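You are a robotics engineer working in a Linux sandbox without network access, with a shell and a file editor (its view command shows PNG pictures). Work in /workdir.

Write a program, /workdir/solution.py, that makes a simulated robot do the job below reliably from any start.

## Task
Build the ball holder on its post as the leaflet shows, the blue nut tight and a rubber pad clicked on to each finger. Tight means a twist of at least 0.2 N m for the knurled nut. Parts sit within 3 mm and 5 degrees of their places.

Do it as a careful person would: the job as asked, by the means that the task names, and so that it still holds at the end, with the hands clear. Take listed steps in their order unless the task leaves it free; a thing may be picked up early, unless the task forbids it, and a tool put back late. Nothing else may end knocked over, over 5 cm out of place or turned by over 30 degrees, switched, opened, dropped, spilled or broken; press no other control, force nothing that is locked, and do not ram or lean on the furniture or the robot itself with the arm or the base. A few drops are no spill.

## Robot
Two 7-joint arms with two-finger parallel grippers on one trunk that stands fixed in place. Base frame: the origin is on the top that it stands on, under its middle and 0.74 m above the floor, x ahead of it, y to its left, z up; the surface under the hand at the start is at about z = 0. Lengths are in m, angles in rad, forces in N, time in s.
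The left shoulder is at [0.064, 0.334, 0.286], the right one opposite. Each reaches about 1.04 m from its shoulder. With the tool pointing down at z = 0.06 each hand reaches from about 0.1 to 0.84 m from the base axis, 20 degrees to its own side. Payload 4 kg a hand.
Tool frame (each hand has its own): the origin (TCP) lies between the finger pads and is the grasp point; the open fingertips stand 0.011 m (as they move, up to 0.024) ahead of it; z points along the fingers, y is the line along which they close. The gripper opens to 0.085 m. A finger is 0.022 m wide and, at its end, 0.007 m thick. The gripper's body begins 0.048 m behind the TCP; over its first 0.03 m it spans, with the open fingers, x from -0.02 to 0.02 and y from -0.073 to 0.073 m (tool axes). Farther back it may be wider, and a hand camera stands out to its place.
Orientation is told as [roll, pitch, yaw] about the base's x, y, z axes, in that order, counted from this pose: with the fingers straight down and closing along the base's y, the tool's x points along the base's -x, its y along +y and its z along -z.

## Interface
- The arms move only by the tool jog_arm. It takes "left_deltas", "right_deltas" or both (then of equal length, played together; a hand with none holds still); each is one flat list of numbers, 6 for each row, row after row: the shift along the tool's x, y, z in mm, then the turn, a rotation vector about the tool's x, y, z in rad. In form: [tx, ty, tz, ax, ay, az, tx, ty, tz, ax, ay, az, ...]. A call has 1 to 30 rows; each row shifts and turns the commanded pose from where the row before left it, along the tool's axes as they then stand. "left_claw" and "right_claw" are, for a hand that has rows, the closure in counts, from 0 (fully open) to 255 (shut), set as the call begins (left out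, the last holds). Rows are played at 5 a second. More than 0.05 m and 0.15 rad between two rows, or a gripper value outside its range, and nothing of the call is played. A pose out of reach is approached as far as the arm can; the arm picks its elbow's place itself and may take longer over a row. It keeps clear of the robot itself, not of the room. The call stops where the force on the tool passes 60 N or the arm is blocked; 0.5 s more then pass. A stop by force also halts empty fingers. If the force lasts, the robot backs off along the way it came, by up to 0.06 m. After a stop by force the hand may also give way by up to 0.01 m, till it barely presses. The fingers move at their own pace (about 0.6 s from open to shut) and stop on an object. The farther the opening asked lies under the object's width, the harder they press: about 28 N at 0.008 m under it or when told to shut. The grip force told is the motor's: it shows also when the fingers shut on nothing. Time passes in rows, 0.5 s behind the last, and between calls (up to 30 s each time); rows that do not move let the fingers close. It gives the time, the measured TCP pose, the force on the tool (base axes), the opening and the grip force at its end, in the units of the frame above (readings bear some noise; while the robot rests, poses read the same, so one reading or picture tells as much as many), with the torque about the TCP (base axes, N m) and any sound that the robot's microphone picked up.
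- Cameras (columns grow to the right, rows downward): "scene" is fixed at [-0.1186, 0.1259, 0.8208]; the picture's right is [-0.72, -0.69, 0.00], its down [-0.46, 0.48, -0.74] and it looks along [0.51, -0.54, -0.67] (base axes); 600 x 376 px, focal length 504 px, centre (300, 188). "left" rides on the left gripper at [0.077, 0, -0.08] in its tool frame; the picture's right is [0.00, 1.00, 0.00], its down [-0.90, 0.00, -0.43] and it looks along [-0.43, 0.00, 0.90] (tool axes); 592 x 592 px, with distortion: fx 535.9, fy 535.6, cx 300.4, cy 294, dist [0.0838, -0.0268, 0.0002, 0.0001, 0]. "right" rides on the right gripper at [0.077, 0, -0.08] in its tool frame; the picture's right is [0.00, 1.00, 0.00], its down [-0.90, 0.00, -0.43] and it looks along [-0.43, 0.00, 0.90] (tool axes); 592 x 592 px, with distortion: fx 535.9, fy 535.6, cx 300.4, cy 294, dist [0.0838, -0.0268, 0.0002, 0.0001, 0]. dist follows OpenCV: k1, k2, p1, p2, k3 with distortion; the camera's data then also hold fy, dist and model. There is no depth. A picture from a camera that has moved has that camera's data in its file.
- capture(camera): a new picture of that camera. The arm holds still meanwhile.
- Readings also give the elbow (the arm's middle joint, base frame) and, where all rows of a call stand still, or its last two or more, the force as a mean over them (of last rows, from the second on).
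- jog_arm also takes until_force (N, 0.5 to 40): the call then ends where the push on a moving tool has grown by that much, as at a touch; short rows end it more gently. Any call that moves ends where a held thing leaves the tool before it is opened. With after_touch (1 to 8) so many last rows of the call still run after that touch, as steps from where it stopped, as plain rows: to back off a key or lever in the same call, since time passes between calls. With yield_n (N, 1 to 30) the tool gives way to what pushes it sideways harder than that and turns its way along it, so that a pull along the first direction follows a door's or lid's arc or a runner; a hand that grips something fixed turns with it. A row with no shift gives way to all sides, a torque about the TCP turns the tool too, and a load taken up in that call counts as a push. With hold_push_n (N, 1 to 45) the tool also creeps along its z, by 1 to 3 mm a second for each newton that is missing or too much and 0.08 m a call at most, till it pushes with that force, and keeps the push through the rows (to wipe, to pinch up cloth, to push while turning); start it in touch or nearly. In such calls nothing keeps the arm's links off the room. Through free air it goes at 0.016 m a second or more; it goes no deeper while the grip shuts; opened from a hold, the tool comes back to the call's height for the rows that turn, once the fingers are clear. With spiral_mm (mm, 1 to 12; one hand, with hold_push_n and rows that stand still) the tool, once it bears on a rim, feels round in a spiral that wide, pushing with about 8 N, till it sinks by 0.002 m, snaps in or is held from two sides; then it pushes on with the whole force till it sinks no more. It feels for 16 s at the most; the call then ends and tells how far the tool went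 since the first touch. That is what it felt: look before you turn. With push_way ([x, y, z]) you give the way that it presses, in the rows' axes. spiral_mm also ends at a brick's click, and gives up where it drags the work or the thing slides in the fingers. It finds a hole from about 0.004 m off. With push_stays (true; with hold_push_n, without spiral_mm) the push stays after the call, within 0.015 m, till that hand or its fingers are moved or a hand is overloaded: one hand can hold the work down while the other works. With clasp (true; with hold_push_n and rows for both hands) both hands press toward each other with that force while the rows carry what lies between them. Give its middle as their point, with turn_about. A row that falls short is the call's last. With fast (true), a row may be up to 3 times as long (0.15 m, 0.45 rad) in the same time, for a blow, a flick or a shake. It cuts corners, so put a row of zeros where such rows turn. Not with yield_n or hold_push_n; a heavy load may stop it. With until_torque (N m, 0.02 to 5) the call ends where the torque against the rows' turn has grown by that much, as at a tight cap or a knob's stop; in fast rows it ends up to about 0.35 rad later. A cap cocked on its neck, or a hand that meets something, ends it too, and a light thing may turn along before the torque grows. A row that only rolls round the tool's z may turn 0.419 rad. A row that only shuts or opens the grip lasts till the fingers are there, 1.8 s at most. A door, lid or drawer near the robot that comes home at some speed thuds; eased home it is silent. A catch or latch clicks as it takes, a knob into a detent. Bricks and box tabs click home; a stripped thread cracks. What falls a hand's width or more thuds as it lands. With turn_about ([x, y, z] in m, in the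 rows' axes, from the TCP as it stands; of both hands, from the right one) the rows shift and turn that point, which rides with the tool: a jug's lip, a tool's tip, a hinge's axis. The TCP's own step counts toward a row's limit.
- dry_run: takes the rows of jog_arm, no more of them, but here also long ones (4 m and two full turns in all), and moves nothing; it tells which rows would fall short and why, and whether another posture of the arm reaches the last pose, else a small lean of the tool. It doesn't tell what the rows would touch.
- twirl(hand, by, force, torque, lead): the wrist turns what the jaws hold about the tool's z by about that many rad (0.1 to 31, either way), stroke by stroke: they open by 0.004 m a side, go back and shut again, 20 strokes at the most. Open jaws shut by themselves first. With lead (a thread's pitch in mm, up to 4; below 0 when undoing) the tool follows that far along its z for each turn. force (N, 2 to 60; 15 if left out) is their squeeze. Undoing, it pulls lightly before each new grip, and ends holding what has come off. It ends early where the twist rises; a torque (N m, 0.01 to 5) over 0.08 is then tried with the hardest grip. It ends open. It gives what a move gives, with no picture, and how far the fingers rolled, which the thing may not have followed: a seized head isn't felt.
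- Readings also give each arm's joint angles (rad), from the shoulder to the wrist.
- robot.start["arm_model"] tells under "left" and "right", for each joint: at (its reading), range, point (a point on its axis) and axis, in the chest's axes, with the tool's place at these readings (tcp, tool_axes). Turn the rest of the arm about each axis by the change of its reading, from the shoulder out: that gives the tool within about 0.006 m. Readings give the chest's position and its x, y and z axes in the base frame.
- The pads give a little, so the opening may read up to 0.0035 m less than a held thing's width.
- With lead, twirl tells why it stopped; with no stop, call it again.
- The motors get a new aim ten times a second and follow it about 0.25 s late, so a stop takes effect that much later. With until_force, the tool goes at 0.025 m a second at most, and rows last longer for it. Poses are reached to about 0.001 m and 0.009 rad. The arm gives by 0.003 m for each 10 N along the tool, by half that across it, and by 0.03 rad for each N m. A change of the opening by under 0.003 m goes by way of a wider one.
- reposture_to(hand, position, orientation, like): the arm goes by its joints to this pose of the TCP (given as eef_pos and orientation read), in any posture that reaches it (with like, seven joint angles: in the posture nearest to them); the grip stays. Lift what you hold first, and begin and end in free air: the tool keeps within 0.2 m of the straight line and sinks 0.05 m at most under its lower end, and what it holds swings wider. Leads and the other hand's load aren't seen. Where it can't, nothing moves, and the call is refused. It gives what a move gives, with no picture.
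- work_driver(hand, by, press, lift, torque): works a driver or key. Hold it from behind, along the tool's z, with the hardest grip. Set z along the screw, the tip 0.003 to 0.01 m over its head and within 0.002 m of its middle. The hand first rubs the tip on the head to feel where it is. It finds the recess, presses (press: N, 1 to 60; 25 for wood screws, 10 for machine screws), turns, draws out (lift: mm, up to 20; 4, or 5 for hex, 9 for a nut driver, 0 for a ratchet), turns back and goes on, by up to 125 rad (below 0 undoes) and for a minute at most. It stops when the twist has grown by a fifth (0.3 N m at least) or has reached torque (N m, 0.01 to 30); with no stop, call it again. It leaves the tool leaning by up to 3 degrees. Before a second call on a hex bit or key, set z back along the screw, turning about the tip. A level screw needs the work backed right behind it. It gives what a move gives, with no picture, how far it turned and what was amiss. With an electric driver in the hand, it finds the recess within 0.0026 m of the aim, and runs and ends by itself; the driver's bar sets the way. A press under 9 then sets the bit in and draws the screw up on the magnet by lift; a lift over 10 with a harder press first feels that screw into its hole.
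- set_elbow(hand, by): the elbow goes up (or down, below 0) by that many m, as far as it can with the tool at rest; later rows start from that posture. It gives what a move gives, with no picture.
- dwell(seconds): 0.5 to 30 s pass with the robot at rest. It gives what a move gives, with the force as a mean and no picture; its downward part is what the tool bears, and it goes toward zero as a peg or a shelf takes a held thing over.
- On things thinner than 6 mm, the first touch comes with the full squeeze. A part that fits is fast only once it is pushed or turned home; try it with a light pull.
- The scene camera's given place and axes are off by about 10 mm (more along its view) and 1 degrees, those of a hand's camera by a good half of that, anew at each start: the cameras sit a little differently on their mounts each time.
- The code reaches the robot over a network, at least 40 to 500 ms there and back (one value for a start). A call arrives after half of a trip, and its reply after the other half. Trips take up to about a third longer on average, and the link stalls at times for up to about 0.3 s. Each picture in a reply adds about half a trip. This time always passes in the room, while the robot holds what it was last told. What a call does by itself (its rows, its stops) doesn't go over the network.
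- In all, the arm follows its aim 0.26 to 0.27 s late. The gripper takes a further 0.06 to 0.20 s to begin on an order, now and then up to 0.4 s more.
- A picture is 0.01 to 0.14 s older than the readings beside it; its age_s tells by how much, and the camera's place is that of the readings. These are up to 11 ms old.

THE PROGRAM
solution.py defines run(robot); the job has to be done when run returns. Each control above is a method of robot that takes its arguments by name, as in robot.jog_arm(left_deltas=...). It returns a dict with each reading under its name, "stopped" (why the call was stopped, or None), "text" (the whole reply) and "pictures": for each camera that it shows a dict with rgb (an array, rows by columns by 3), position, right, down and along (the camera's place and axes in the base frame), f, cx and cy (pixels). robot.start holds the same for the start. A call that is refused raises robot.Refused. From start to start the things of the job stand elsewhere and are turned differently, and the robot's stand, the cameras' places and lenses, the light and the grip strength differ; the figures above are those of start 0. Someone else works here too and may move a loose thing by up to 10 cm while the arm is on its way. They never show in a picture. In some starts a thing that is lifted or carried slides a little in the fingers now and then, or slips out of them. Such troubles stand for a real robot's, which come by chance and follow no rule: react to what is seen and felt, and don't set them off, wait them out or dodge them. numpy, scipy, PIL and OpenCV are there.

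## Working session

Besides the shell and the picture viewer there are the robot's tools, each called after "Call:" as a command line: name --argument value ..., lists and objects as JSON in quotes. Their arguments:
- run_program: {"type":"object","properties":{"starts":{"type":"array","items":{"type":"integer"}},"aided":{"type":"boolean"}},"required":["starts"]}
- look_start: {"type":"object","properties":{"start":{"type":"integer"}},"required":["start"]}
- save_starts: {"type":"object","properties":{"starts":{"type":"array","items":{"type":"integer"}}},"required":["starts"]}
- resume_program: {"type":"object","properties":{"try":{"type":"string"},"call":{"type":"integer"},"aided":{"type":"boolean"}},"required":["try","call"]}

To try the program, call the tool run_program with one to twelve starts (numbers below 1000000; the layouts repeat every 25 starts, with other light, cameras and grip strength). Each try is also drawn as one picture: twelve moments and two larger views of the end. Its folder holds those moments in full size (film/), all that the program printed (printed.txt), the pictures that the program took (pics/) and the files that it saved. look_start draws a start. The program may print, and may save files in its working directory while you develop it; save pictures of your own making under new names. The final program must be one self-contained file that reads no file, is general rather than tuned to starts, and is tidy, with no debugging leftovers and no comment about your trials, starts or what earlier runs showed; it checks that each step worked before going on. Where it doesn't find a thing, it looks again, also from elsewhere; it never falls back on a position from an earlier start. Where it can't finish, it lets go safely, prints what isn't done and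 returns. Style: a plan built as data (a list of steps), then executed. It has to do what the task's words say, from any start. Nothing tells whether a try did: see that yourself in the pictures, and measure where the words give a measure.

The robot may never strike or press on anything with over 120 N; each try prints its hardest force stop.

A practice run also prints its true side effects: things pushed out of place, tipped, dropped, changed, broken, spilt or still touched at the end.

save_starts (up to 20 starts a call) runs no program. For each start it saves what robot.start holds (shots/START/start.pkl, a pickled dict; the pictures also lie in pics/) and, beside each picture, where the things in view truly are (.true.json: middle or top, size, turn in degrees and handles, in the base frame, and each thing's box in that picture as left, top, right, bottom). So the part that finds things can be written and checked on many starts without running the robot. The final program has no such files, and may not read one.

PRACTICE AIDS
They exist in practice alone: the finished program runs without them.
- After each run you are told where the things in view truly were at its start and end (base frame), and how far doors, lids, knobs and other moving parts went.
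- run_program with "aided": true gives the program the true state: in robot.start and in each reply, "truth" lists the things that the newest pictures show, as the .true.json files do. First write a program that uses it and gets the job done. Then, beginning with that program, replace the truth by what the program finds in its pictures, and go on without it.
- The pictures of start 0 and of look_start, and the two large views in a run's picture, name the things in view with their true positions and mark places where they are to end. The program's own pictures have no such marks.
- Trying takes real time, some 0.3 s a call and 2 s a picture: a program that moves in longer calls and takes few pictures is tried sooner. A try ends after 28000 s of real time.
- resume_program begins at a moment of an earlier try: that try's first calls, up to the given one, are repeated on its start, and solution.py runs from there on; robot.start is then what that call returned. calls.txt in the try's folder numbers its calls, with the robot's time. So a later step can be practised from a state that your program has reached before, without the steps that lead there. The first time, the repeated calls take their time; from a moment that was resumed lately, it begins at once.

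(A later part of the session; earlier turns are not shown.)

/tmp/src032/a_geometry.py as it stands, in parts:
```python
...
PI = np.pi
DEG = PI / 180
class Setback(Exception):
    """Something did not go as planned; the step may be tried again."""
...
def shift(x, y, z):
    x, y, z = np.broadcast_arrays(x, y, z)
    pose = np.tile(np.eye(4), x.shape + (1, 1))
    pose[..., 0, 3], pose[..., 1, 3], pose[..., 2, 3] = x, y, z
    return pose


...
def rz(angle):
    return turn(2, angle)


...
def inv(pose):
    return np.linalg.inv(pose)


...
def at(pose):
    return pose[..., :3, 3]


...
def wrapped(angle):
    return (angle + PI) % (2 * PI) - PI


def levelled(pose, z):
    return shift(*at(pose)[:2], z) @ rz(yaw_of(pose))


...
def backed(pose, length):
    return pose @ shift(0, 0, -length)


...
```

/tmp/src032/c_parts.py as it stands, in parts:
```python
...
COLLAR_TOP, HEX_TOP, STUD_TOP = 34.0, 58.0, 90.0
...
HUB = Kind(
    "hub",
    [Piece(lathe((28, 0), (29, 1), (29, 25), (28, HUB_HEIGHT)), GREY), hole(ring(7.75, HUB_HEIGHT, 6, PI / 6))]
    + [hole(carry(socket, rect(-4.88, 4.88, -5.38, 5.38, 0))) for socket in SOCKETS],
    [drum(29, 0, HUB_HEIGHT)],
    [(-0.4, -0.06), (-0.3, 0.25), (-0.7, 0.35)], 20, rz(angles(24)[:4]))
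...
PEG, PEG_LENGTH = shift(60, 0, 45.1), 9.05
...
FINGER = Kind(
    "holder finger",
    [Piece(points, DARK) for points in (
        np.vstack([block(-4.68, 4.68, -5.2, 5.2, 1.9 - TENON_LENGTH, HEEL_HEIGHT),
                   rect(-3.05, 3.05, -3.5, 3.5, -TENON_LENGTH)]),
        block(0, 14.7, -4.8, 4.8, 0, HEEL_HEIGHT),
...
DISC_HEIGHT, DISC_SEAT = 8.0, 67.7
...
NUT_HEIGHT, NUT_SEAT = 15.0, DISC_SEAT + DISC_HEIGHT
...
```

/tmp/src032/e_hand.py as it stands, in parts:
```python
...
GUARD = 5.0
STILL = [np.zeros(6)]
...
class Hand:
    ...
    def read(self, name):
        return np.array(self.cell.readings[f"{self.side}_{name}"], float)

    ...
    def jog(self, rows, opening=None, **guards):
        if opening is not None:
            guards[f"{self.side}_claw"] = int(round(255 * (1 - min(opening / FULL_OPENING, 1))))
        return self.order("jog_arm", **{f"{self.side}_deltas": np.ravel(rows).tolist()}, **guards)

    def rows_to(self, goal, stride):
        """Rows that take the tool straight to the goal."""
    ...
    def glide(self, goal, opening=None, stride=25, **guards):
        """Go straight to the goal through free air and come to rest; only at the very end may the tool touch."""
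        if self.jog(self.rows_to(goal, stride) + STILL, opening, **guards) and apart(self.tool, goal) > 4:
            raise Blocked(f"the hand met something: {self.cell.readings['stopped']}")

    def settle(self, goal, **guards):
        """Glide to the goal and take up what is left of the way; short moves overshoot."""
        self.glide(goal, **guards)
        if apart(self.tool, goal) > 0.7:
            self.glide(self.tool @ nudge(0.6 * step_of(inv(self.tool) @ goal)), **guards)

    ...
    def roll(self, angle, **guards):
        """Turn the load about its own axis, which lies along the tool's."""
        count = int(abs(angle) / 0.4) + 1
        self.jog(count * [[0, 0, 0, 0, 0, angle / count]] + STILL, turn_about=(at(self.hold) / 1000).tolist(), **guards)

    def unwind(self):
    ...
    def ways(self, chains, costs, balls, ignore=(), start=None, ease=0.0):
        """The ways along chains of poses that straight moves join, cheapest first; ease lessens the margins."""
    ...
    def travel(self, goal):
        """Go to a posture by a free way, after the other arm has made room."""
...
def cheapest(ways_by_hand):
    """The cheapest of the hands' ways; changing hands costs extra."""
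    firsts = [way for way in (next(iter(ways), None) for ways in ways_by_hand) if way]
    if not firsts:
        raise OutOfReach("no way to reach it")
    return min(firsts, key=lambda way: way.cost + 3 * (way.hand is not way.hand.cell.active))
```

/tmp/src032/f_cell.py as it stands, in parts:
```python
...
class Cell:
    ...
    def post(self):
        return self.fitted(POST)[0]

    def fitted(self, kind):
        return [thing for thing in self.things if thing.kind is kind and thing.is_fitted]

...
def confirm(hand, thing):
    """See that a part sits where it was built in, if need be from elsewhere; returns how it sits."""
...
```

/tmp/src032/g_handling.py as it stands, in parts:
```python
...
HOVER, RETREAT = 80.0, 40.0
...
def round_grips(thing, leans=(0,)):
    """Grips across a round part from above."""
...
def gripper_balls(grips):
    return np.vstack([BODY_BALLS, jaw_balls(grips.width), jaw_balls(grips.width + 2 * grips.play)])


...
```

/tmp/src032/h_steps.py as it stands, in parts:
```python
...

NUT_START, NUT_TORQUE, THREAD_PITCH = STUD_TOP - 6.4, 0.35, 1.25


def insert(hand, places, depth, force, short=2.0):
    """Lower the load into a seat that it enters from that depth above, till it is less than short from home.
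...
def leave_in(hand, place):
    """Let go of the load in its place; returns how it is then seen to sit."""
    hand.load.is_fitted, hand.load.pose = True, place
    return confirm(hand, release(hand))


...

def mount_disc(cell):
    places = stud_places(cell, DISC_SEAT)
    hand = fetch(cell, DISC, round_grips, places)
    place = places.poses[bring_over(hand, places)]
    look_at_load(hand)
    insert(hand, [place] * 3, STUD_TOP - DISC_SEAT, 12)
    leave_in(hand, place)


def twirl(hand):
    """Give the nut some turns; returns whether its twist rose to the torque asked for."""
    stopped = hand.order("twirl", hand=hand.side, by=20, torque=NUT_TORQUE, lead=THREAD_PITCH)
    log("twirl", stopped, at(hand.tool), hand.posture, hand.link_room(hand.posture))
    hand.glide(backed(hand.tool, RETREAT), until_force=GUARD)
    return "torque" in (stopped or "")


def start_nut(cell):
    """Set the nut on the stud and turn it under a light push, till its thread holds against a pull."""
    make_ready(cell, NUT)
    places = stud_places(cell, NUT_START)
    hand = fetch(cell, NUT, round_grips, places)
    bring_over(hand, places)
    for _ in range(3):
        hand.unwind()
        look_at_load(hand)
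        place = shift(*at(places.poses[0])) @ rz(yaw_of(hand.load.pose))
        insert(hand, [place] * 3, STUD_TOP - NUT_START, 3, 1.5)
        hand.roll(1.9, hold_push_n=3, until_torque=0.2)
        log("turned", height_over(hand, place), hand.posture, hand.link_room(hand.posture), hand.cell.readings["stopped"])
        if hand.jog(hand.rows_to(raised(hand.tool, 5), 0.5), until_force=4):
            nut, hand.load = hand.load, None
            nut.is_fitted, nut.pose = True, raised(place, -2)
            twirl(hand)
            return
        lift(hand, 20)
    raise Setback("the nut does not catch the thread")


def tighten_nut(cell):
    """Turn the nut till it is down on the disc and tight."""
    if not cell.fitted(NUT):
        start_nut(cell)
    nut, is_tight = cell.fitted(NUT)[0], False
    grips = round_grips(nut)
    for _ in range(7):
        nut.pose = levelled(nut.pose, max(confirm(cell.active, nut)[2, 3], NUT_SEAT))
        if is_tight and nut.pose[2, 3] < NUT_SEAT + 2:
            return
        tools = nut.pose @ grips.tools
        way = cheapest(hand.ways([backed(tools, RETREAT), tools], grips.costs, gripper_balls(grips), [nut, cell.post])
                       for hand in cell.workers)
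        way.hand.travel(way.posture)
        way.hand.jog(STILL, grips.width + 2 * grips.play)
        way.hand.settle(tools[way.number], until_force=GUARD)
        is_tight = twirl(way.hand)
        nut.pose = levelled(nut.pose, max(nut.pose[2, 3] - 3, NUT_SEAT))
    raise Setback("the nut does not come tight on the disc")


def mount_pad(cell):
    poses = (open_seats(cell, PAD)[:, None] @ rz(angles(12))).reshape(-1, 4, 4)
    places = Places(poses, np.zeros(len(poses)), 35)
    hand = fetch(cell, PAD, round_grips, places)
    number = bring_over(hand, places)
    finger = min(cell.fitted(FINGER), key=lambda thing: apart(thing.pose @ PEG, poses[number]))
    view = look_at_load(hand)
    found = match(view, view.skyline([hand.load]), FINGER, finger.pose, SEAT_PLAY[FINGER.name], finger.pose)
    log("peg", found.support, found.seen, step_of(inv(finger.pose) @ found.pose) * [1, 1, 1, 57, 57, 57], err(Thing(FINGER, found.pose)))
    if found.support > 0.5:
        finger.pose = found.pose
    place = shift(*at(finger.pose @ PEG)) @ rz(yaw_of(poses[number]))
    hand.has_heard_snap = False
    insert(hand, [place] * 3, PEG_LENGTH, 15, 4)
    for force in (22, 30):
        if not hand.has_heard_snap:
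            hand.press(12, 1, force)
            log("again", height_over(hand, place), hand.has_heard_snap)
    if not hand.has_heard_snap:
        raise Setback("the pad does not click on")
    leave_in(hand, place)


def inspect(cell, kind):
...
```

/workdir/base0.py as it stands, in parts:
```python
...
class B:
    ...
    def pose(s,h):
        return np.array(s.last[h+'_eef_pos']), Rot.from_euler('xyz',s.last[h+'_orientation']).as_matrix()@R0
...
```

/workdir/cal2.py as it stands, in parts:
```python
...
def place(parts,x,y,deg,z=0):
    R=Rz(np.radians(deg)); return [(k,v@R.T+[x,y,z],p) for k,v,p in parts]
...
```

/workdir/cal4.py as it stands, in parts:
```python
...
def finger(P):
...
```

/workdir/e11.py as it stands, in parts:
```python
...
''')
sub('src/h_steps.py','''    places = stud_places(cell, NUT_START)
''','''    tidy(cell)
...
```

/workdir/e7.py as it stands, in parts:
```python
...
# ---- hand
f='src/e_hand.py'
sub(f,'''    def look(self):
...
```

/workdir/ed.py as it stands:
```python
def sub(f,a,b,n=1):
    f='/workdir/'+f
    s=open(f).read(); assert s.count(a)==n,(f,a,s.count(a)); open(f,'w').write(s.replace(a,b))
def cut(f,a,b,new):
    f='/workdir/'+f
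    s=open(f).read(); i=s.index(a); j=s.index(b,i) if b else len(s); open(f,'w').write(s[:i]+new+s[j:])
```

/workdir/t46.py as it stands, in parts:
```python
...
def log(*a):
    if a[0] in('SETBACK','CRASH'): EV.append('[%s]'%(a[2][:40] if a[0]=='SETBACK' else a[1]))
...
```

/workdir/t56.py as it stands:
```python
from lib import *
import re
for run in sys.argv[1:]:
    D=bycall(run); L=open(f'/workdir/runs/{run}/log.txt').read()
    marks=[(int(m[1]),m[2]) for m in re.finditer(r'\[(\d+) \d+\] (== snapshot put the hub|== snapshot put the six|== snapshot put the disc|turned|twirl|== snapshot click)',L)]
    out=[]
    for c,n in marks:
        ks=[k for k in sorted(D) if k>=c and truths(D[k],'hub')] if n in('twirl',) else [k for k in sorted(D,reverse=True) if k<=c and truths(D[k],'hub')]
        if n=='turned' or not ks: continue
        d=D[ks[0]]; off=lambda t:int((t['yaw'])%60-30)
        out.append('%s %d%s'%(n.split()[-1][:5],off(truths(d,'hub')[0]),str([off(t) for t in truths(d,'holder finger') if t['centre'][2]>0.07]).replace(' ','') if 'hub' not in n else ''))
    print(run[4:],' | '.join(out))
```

```bash
cd /workdir && python - <<'E'
from ed import sub,cut
sub('src/e_hand.py','''        count = int(abs(angle) / 0.4) + 1
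        self.jog(count * [[0, 0, 0, 0, 0, angle / count]] + STILL, turn_about=(at(self.hold) / 1000).tolist(), **guards)
''','''        rows = 3 * STILL + 5 * [[0, 0, 0, 0, 0, angle / 5]] + STILL
        self.jog(rows, turn_about=(at(self.hold) / 1000).tolist(), **guards)
''')
sub('src/h_steps.py','''NUT_START, NUT_TORQUE, THREAD_PITCH = STUD_TOP - 6.4, 0.35, 1.25
''','''NUT_START, THREAD_PITCH = STUD_TOP - 6.4, 1.25
# The twist that the nut is tightened with, and the least that it must bear, in N m.
NUT_TORQUE, LEAST_TORQUE = 0.32, 0.25
# How far tightening the nut drags the hub round.
NUT_DRAG = -0.5 * DEG
''')
sub('src/h_steps.py','''def mount_disc(cell):
''','''def misturn(cell, pose):
    """How far round the post a place lies from the nearest of the six ways that the fingers should point."""
    x, y, _ = at(inv(cell.post.pose) @ pose)
    return wrapped(6 * np.arctan2(y, x) - PI) / 6


def round_post(cell, angle):
    return cell.post.pose @ rz(angle) @ inv(cell.post.pose)


def centre_hub(hand):
    """Turn the hub to the middle of its play, by means of the disc that the hand presses on the fingers' heels."""
    cell = hand.cell
    angle = np.mean([misturn(cell, finger.pose @ PEG) for finger in cell.fitted(FINGER)]) + NUT_DRAG
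    log("centre", angle / DEG)
    hand.roll(angle, hold_push_n=6)
    for thing in cell.fitted(HUB) + cell.fitted(FINGER):
        thing.pose = round_post(cell, -angle) @ thing.pose


def mount_disc(cell):
''')
sub('src/h_steps.py','''    insert(hand, [place] * 3, STUD_TOP - DISC_SEAT, 12)
''','''    insert(hand, [place] * 3, STUD_TOP - DISC_SEAT, 12)
    centre_hub(hand)
''')
sub('src/h_steps.py','''def start_nut(cell):
''','''def bears_twist(hand, opening):
    """Whether the nut between the jaws withstands the least twist that it must, with the hardest grip."""
    hand.jog(STILL, 0)
    stopped = hand.jog(8 * [[0, 0, 0, 0, 0, 0.025]], until_torque=LEAST_TORQUE)
    log("twist", stopped, hand.read("moment"))
    hand.jog(STILL, opening)
    return "torque" in (stopped or "")


def start_nut(cell):
''')
sub('src/h_steps.py','''    hand.glide(backed(hand.tool, RETREAT), until_force=GUARD)
    return "torque" in (stopped or "")
''','''    return "torque" in (stopped or "")
''')
sub('src/h_steps.py','''            twirl(hand)
            return
''','''            twirl(hand)
            hand.glide(backed(hand.tool, RETREAT), until_force=GUARD)
            return
''')
cut('src/h_steps.py','''    grips = round_grips(nut)
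''','''    raise Setback("the nut does not come tight''','''    grips = round_grips(nut)
    opening = grips.width + 2 * grips.play
    for _ in range(7):
        nut.pose = levelled(nut.pose, max(confirm(cell.active, nut)[2, 3], NUT_SEAT))
        is_down = nut.pose[2, 3] < NUT_SEAT + 2
        if is_tight and is_down:
            return
        tools = nut.pose @ grips.tools
        way = cheapest(hand.ways([backed(tools, RETREAT), tools], grips.costs, gripper_balls(grips), [nut, cell.post])
                       for hand in cell.workers)
        hand = way.hand
        hand.travel(way.posture)
        hand.jog(STILL, opening)
        hand.settle(tools[way.number], until_force=GUARD)
        is_tight = (is_down and bears_twist(hand, opening)) or twirl(hand)
        log("retest", bears_twist(hand, opening)) if is_tight else None
        hand.glide(backed(hand.tool, RETREAT), until_force=GUARD)
        nut.pose = levelled(nut.pose, max(nut.pose[2, 3] - 3, NUT_SEAT))
''')
sub('src/h_steps.py','''        raise Setback("the pad does not click on")
    leave_in(hand, place)
''','''        raise Setback("the pad does not click on")
    straighten(hand)
    leave_in(hand, shift(*at(hand.load.pose)[:2], place[2, 3]))
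''')
sub('src/h_steps.py','''def mount_pad(cell):
''','''def straighten(hand):
    """Ease a finger back, by the pad that the hand holds on it, if it points aside within the play of its socket."""
    angle = misturn(hand.cell, hand.load.pose)
    log("straighten", angle / DEG)
    if abs(angle) > 0.7 * DEG:
        hand.jog(hand.rows_to(round_post(hand.cell, -0.8 * angle) @ hand.tool, 0.5) + STILL, until_force=GUARD)
        log("straightened", misturn(hand.cell, hand.load.pose) / DEG, hand.read("wrist_force"), bool(hand.cell.readings["stopped"]))


def mount_pad(cell):
''')
E
grep -h "until_torque" runs/0*/trace.txt | grep stopped | sed 's/.*stopped/stopped/' | cut -c1-200 | sort | uniq -c | head -5; grep -n "def jog_arm" -A12 fake.py | head -30; python build.py dev; python t46.py 0 2>&1 | tail -2 | cut -c1-300
```

```text
      1 stopped in row 5 (left hand): the held thing left the tool; the commanded pose is now the measured one
12:    def jog_arm(s,**k): s.r['stopped']=None; return s.r
13-    def dwell(s,**k): s.r['stopped']=None; s.r['left_mean force']=s.r['right_mean force']=[0,0,0]; return s.r
14-    def adopt(s,cell): s.r=dict(cell.readings,text='')
15-    def set_elbow(s,**k): s.r['stopped']=None; return s.r
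2123 lines
0 cpu 81 sim 602 r:20/6r:20/2r:Pr:pad21/15| r:hub58/45r:hub58/0>0 | r:20/18>82 r:20/9>85 r:20/38>69 r:20/24>77 r:10/1>0 r:20/23>78 r:10/1>0 r:20/20r:20/24>77 | r:isc45/0>0 | r:nut27/0>0 tw tw tw | | r:p r:p r:p r:p r:pad21/14r:p r:pad21/29r:p | | 
```

```bash
cd /workdir && python - <<'E'
from ed import sub
sub('src/h_steps.py','''    hand.jog(STILL, opening)
    return "torque" in (stopped or "")
''','''    hand.jog(STILL, opening)
    return bool(stopped)
''')
E
sed -n '/^def misturn/,/^def inspect/p' src/h_steps.py; python build.py dev
```

```text
def misturn(cell, pose):
    """How far round the post a place lies from the nearest of the six ways that the fingers should point."""
    x, y, _ = at(inv(cell.post.pose) @ pose)
    return wrapped(6 * np.arctan2(y, x) - PI) / 6


def round_post(cell, angle):
    return cell.post.pose @ rz(angle) @ inv(cell.post.pose)


def centre_hub(hand):
    """Turn the hub to the middle of its play, by means of the disc that the hand presses on the fingers' heels."""
    cell = hand.cell
    angle = np.mean([misturn(cell, finger.pose @ PEG) for finger in cell.fitted(FINGER)]) + NUT_DRAG
    log("centre", angle / DEG)
    hand.roll(angle, hold_push_n=6)
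    for thing in cell.fitted(HUB) + cell.fitted(FINGER):
        thing.pose = round_post(cell, -angle) @ thing.pose


def mount_disc(cell):
    places = stud_places(cell, DISC_SEAT)
    hand = fetch(cell, DISC, round_grips, places)
    place = places.poses[bring_over(hand, places)]
    look_at_load(hand)
    insert(hand, [place] * 3, STUD_TOP - DISC_SEAT, 12)
    centre_hub(hand)
    leave_in(hand, place)


def twirl(hand):
    """Give the nut some turns; returns whether its twist rose to the torque asked for."""
    stopped = hand.order("twirl", hand=hand.side, by=20, torque=NUT_TORQUE, lead=THREAD_PITCH)
    log("twirl", stopped, at(hand.tool), hand.posture, hand.link_room(hand.posture))
    return "torque" in (stopped or "")


def bears_twist(hand, opening):
    """Whether the nut between the jaws withstands the least twist that it must, with the hardest grip."""
    hand.jog(STILL, 0)
    stopped = hand.jog(8 * [[0, 0, 0, 0, 0, 0.025]], until_torque=LEAST_TORQUE)
    log("twist", stopped, hand.read("moment"))
    hand.jog(STILL, opening)
    return bool(stopped)


def start_nut(cell):
    """Set the nut on the stud and turn it under a light push, till its thread holds against a pull."""
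    make_ready(cell, NUT)
    places = stud_places(cell, NUT_START)
    hand = fetch(cell, NUT, round_grips, places)
    bring_over(hand, places)
    for _ in range(3):
        hand.unwind()
        look_at_load(hand)
        place = shift(*at(places.poses[0])) @ rz(yaw_of(hand.load.pose))
        insert(hand, [place] * 3, STUD_TOP - NUT_START, 3, 1.5)
        hand.roll(1.9, hold_push_n=3, until_torque=0.2)
        log("turned", height_over(hand, place), hand.posture, hand.link_room(hand.posture), hand.cell.readings["stopped"])
        if hand.jog(hand.rows_to(raised(hand.tool, 5), 0.5), until_force=4):
            nut, hand.load = hand.load, None
            nut.is_fitted, nut.pose = True, raised(place, -2)
            twirl(hand)
            hand.glide(backed(hand.tool, RETREAT), until_force=GUARD)
            return
        lift(hand, 20)
    raise Setback("the nut does not catch the thread")


def tighten_nut(cell):
    """Turn the nut till it is down on the disc and tight."""
    if not cell.fitted(NUT):
        start_nut(cell)
    nut, is_tight = cell.fitted(NUT)[0], False
    grips = round_grips(nut)
    opening = grips.width + 2 * grips.play
    for _ in range(7):
        nut.pose = levelled(nut.pose, max(confirm(cell.active, nut)[2, 3], NUT_SEAT))
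        is_down = nut.pose[2, 3] < NUT_SEAT + 2
        if is_tight and is_down:
            return
        tools = nut.pose @ grips.tools
        way = cheapest(hand.ways([backed(tools, RETREAT), tools], grips.costs, gripper_balls(grips), [nut, cell.post])
                       for hand in cell.workers)
        hand = way.hand
        hand.travel(way.posture)
        hand.jog(STILL, opening)
        hand.settle(tools[way.number], until_force=GUARD)
        is_tight = (is_down and bears_twist(hand, opening)) or twirl(hand)
        log("retest", bears_twist(hand, opening)) if is_tight else None
        hand.glide(backed(hand.tool, RETREAT), until_force=GUARD)
        nut.pose = levelled(nut.pose, max(nut.pose[2, 3] - 3, NUT_SEAT))
    raise Setback("the nut does not come tight on the disc")


def straighten(hand):
    """Ease a finger back, by the pad that the hand holds on it, if it points aside within the play of its socket."""
    angle = misturn(hand.cell, hand.load.pose)
    log("straighten", angle / DEG)
    if abs(angle) > 0.7 * DEG:
        hand.jog(hand.rows_to(round_post(hand.cell, -0.8 * angle) @ hand.tool, 0.5) + STILL, until_force=GUARD)
        log("straightened", misturn(hand.cell, hand.load.pose) / DEG, hand.read("wrist_force"), bool(hand.cell.readings["stopped"]))


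def mount_pad(cell):
    poses = (open_seats(cell, PAD)[:, None] @ rz(angles(12))).reshape(-1, 4, 4)
    places = Places(poses, np.zeros(len(poses)), 35)
    hand = fetch(cell, PAD, round_grips, places)
    number = bring_over(hand, places)
    finger = min(cell.fitted(FINGER), key=lambda thing: apart(thing.pose @ PEG, poses[number]))
    view = look_at_load(hand)
    found = match(view, view.skyline([hand.load]), FINGER, finger.pose, SEAT_PLAY[FINGER.name], finger.pose)
    log("peg", found.support, found.seen, step_of(inv(finger.pose) @ found.pose) * [1, 1, 1, 57, 57, 57], err(Thing(FINGER, found.pose)))
    if found.support > 0.5:
        finger.pose = found.pose
    place = shift(*at(finger.pose @ PEG)) @ rz(yaw_of(poses[number]))
    hand.has_heard_snap = False
    insert(hand, [place] * 3, PEG_LENGTH, 15, 4)
    for force in (22, 30):
        if not hand.has_heard_snap:
            hand.press(12, 1, force)
            log("again", height_over(hand, place), hand.has_heard_snap)
    if not hand.has_heard_snap:
        raise Setback("the pad does not click on")
    straighten(hand)
    leave_in(hand, shift(*at(hand.load.pose)[:2], place[2, 3]))


def inspect(cell, kind):
2123 lines
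```

```bash
cd /workdir && wc -l src/*.py solution.py && cat src/h_steps.py
```

```text
   143 src/a_geometry.py
   104 src/b_arm.py
   206 src/c_parts.py
   214 src/d_vision.py
   288 src/e_hand.py
   374 src/f_cell.py
   366 src/g_handling.py
   278 src/h_steps.py
    78 src/z_plan.py
  2123 solution.py
  4174 total


# ---------------------------------------------------------------- the assembly steps

NUT_START, THREAD_PITCH = STUD_TOP - 6.4, 1.25
# The twist that the nut is tightened with, and the least that it must bear, in N m.
NUT_TORQUE, LEAST_TORQUE = 0.32, 0.25
# How far tightening the nut drags the hub round.
NUT_DRAG = -0.5 * DEG


def insert(hand, places, depth, force, short=2.0):
    """Lower the load into a seat that it enters from that depth above, till it is less than short from home.

    The places are the ways that it is tried in turn; the one that worked is returned.
    """
    for place in places:
        hand.settle(tool_for(hand, place, depth + 3), until_force=GUARD)
        hand.press(8, 0.6, 2.5)
        log("touch", height_over(hand, place) - depth)
        if height_over(hand, place) < depth - 3:
            hand.press(height_over(hand, place) + 7, 1, force)
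            log("seat", height_over(hand, place), hand.has_heard_snap)
        if height_over(hand, place) > short:
            hand.feel_round(4, force)
            log("spiral", step_of(inv(place) @ hand.load.pose) * [1, 1, 1, 57, 57, 57], hand.has_heard_snap, (hand.cell.readings["stopped"] or "")[25:90])
        if short < height_over(hand, place) < depth - 3:
            hand.jog(hand.rows_to(tool_for(hand, place, height_over(hand, place)), 1), until_force=GUARD)
            hand.press(height_over(hand, place) + 7, 1, force)
            log("recentred", step_of(inv(place) @ hand.load.pose) * [1, 1, 1, 57, 57, 57])
        if height_over(hand, place) < short:
            return place
        lift(hand, depth + 8 - height_over(hand, place))
        look_at_load(hand)
    raise Setback(f"the {hand.load.kind.name} does not go in")


def leave_in(hand, place):
    """Let go of the load in its place; returns how it is then seen to sit."""
    hand.load.is_fitted, hand.load.pose = True, place
    return confirm(hand, release(hand))


def tidy(cell):
    """Move the small parts away that the built holder would overhang, and tip over those that lie badly."""
    def untidy():
        return [thing for kind in (FINGER, DISC, NUT, PAD) for thing in cell.loose(kind) if thing.times_moved < 4
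                if norm((thing.middle - at(cell.post.pose))[:2]) < 140 or lies_badly(thing)]

    for _ in range(20):
        if not any(lay_better(cell, thing, ease) for ease in EASES for thing in untidy()):
            break


def mount_hub(cell):
    places = Places(cell.post.pose @ shift(0, 0, COLLAR_TOP) @ rz(angles(6) + PI / 6), np.zeros(6), 75)
    hand = fetch(cell, HUB, round_grips, places)
    place = places.poses[bring_over(hand, places)]
    look_at_load(hand)
    hand.settle(tool_for(hand, place, STUD_TOP - COLLAR_TOP + 4))
    place = insert(hand, place @ rz(np.array([0, 4, -4, 0, 30]) * DEG), HEX_TOP - COLLAR_TOP, 10)
    seen = leave_in(hand, place)
    cell.fitted(HUB)[0].pose = shift(*at(place)) @ rz(yaw_of(seen))


def heel_grips(_finger):
    """Grips from above on the heel of a finger that stands in a socket."""
    tools = shift(7, 0, 1) @ rz(np.array([PI, 0])) @ DOWN @ shift(0, 0, -tip_reach(10))
    return Grips(tools, np.array([0, 1]), HEEL_WIDTH, 2)


def socket_grips(finger):
    """Grips across the belly that close along the finger's plane, so that a push on the tenon cannot swing it."""
    grips = cross_grips(finger)
    steepness, skew = -grips.tools[:, 2, 2], np.abs(grips.tools[:, 1, 1])
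    extra = np.where((steepness > 0) & (skew < 0.4), 2 - 2 * steepness + 4 * skew, np.inf)
    return grips._replace(costs=grips.costs + extra)


def socket_places(cell):
    sockets = open_seats(cell, FINGER)
    return Places(sockets, np.zeros(len(sockets)), 50)


def plug_in(hand, places):
    """Put the finger that the hand holds in one of the sockets."""
    place = places.poses[bring_over(hand, places)]
    look_at_load(hand)
    log("skew", inv(hand.hold)[1, 1], "hub", err(hand.cell.fitted(HUB)[0]))
    insert(hand, place @ rz(np.array([0, 0, 2, -2]) * DEG), TENON_LENGTH, 5, 3.5)
    look_at_load(hand)
    if height_over(hand, place) > 6 or tilt_of(hand.load.pose) > 0.2:
        raise Setback("the finger has swung in the jaws")
    leave_in(hand, place @ SAG)


def vacate_socket(cell, places):
    """Move a finger on by its heel, from a socket that the next one can be brought to; returns whether there is one."""
    for finger in cell.fitted(FINGER):
        cell.things.remove(finger)
        socket = places._replace(poses=(finger.pose @ inv(SAG))[None], costs=np.zeros(1))
        is_useful = can_fetch(cell, FINGER, socket_grips, socket)
        cell.things.append(finger)
        if is_useful and can_take(cell, finger, heel_grips, places):
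            plug_in(take(cell, finger, heel_grips, places), places)
            return True
    return False


def mount_finger(cell):
    for places in (socket_places(cell)._replace(ease=ease) for ease in EASES):
        if can_fetch(cell, FINGER, socket_grips, places) or vacate_socket(cell, places):
            break
    plug_in(fetch(cell, FINGER, socket_grips, socket_places(cell)), socket_places(cell))


def stud_places(cell, height):
    return Places(levelled(cell.post.pose, height) @ rz(angles(24)), np.zeros(24), 130 - height)


def misturn(cell, pose):
    """How far round the post a place lies from the nearest of the six ways that the fingers should point."""
    x, y, _ = at(inv(cell.post.pose) @ pose)
    return wrapped(6 * np.arctan2(y, x) - PI) / 6


def round_post(cell, angle):
    return cell.post.pose @ rz(angle) @ inv(cell.post.pose)


def centre_hub(hand):
    """Turn the hub to the middle of its play, by means of the disc that the hand presses on the fingers' heels."""
    cell = hand.cell
    angle = np.mean([misturn(cell, finger.pose @ PEG) for finger in cell.fitted(FINGER)]) + NUT_DRAG
    log("centre", angle / DEG)
    hand.roll(angle, hold_push_n=6)
    for thing in cell.fitted(HUB) + cell.fitted(FINGER):
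        thing.pose = round_post(cell, -angle) @ thing.pose


def mount_disc(cell):
    places = stud_places(cell, DISC_SEAT)
    hand = fetch(cell, DISC, round_grips, places)
    place = places.poses[bring_over(hand, places)]
    look_at_load(hand)
    insert(hand, [place] * 3, STUD_TOP - DISC_SEAT, 12)
    centre_hub(hand)
    leave_in(hand, place)


def twirl(hand):
    """Give the nut some turns; returns whether its twist rose to the torque asked for."""
    stopped = hand.order("twirl", hand=hand.side, by=20, torque=NUT_TORQUE, lead=THREAD_PITCH)
    log("twirl", stopped, at(hand.tool), hand.posture, hand.link_room(hand.posture))
    return "torque" in (stopped or "")


def bears_twist(hand, opening):
    """Whether the nut between the jaws withstands the least twist that it must, with the hardest grip."""
    hand.jog(STILL, 0)
    stopped = hand.jog(8 * [[0, 0, 0, 0, 0, 0.025]], until_torque=LEAST_TORQUE)
    log("twist", stopped, hand.read("moment"))
    hand.jog(STILL, opening)
    return bool(stopped)


def start_nut(cell):
    """Set the nut on the stud and turn it under a light push, till its thread holds against a pull."""
    make_ready(cell, NUT)
    places = stud_places(cell, NUT_START)
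    hand = fetch(cell, NUT, round_grips, places)
    bring_over(hand, places)
    for _ in range(3):
        hand.unwind()
        look_at_load(hand)
        place = shift(*at(places.poses[0])) @ rz(yaw_of(hand.load.pose))
        insert(hand, [place] * 3, STUD_TOP - NUT_START, 3, 1.5)
        hand.roll(1.9, hold_push_n=3, until_torque=0.2)
        log("turned", height_over(hand, place), hand.posture, hand.link_room(hand.posture), hand.cell.readings["stopped"])
        if hand.jog(hand.rows_to(raised(hand.tool, 5), 0.5), until_force=4):
            nut, hand.load = hand.load, None
            nut.is_fitted, nut.pose = True, raised(place, -2)
            twirl(hand)
            hand.glide(backed(hand.tool, RETREAT), until_force=GUARD)
            return
        lift(hand, 20)
    raise Setback("the nut does not catch the thread")


def tighten_nut(cell):
    """Turn the nut till it is down on the disc and tight."""
    if not cell.fitted(NUT):
        start_nut(cell)
    nut, is_tight = cell.fitted(NUT)[0], False
    grips = round_grips(nut)
    opening = grips.width + 2 * grips.play
    for _ in range(7):
        nut.pose = levelled(nut.pose, max(confirm(cell.active, nut)[2, 3], NUT_SEAT))
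        is_down = nut.pose[2, 3] < NUT_SEAT + 2
        if is_tight and is_down:
            return
        tools = nut.pose @ grips.tools
        way = cheapest(hand.ways([backed(tools, RETREAT), tools], grips.costs, gripper_balls(grips), [nut, cell.post])
                       for hand in cell.workers)
        hand = way.hand
        hand.travel(way.posture)
        hand.jog(STILL, opening)
        hand.settle(tools[way.number], until_force=GUARD)
        is_tight = (is_down and bears_twist(hand, opening)) or twirl(hand)
        log("retest", bears_twist(hand, opening)) if is_tight else None
        hand.glide(backed(hand.tool, RETREAT), until_force=GUARD)
        nut.pose = levelled(nut.pose, max(nut.pose[2, 3] - 3, NUT_SEAT))
    raise Setback("the nut does not come tight on the disc")


def straighten(hand):
    """Ease a finger back, by the pad that the hand holds on it, if it points aside within the play of its socket."""
    angle = misturn(hand.cell, hand.load.pose)
    log("straighten", angle / DEG)
    if abs(angle) > 0.7 * DEG:
        hand.jog(hand.rows_to(round_post(hand.cell, -0.8 * angle) @ hand.tool, 0.5) + STILL, until_force=GUARD)
        log("straightened", misturn(hand.cell, hand.load.pose) / DEG, hand.read("wrist_force"), bool(hand.cell.readings["stopped"]))


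def mount_pad(cell):
    poses = (open_seats(cell, PAD)[:, None] @ rz(angles(12))).reshape(-1, 4, 4)
    places = Places(poses, np.zeros(len(poses)), 35)
    hand = fetch(cell, PAD, round_grips, places)
    number = bring_over(hand, places)
    finger = min(cell.fitted(FINGER), key=lambda thing: apart(thing.pose @ PEG, poses[number]))
    view = look_at_load(hand)
    found = match(view, view.skyline([hand.load]), FINGER, finger.pose, SEAT_PLAY[FINGER.name], finger.pose)
    log("peg", found.support, found.seen, step_of(inv(finger.pose) @ found.pose) * [1, 1, 1, 57, 57, 57], err(Thing(FINGER, found.pose)))
    if found.support > 0.5:
        finger.pose = found.pose
    place = shift(*at(finger.pose @ PEG)) @ rz(yaw_of(poses[number]))
    hand.has_heard_snap = False
    insert(hand, [place] * 3, PEG_LENGTH, 15, 4)
    for force in (22, 30):
        if not hand.has_heard_snap:
            hand.press(12, 1, force)
            log("again", height_over(hand, place), hand.has_heard_snap)
    if not hand.has_heard_snap:
        raise Setback("the pad does not click on")
    straighten(hand)
    leave_in(hand, shift(*at(hand.load.pose)[:2], place[2, 3]))


def inspect(cell, kind):
    """Look down on the holder and see that each part of a kind is in its place."""
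    look_at_holder(cell)
    for thing in cell.fitted(kind):
        pose = confirm(cell.active, thing)
        if kind is FINGER:
            thing.pose = levelled(pose, COLLAR_TOP + HUB_HEIGHT)


def make_ready(cell, kind):
    """Make sure that a loose part of a kind is at hand and that nothing lies in the way."""
    if not cell.loose(kind):
        survey(cell)
    tidy(cell)
    if not cell.loose(kind):
        raise Setback(f"no {kind.name} is to be found")


def build_in(kind, mount, cell):
    """Mount the parts of a kind one by one till all are seen in their places."""
    while len(cell.fitted(kind)) < WANTED[kind.name]:
        make_ready(cell, kind)
        mount(cell)
        snapshot(cell, kind.name)  # dev
    inspect(cell, kind)


def stand_clear(cell):
    hand = cell.active
    hand.travel(hand.rest)
```

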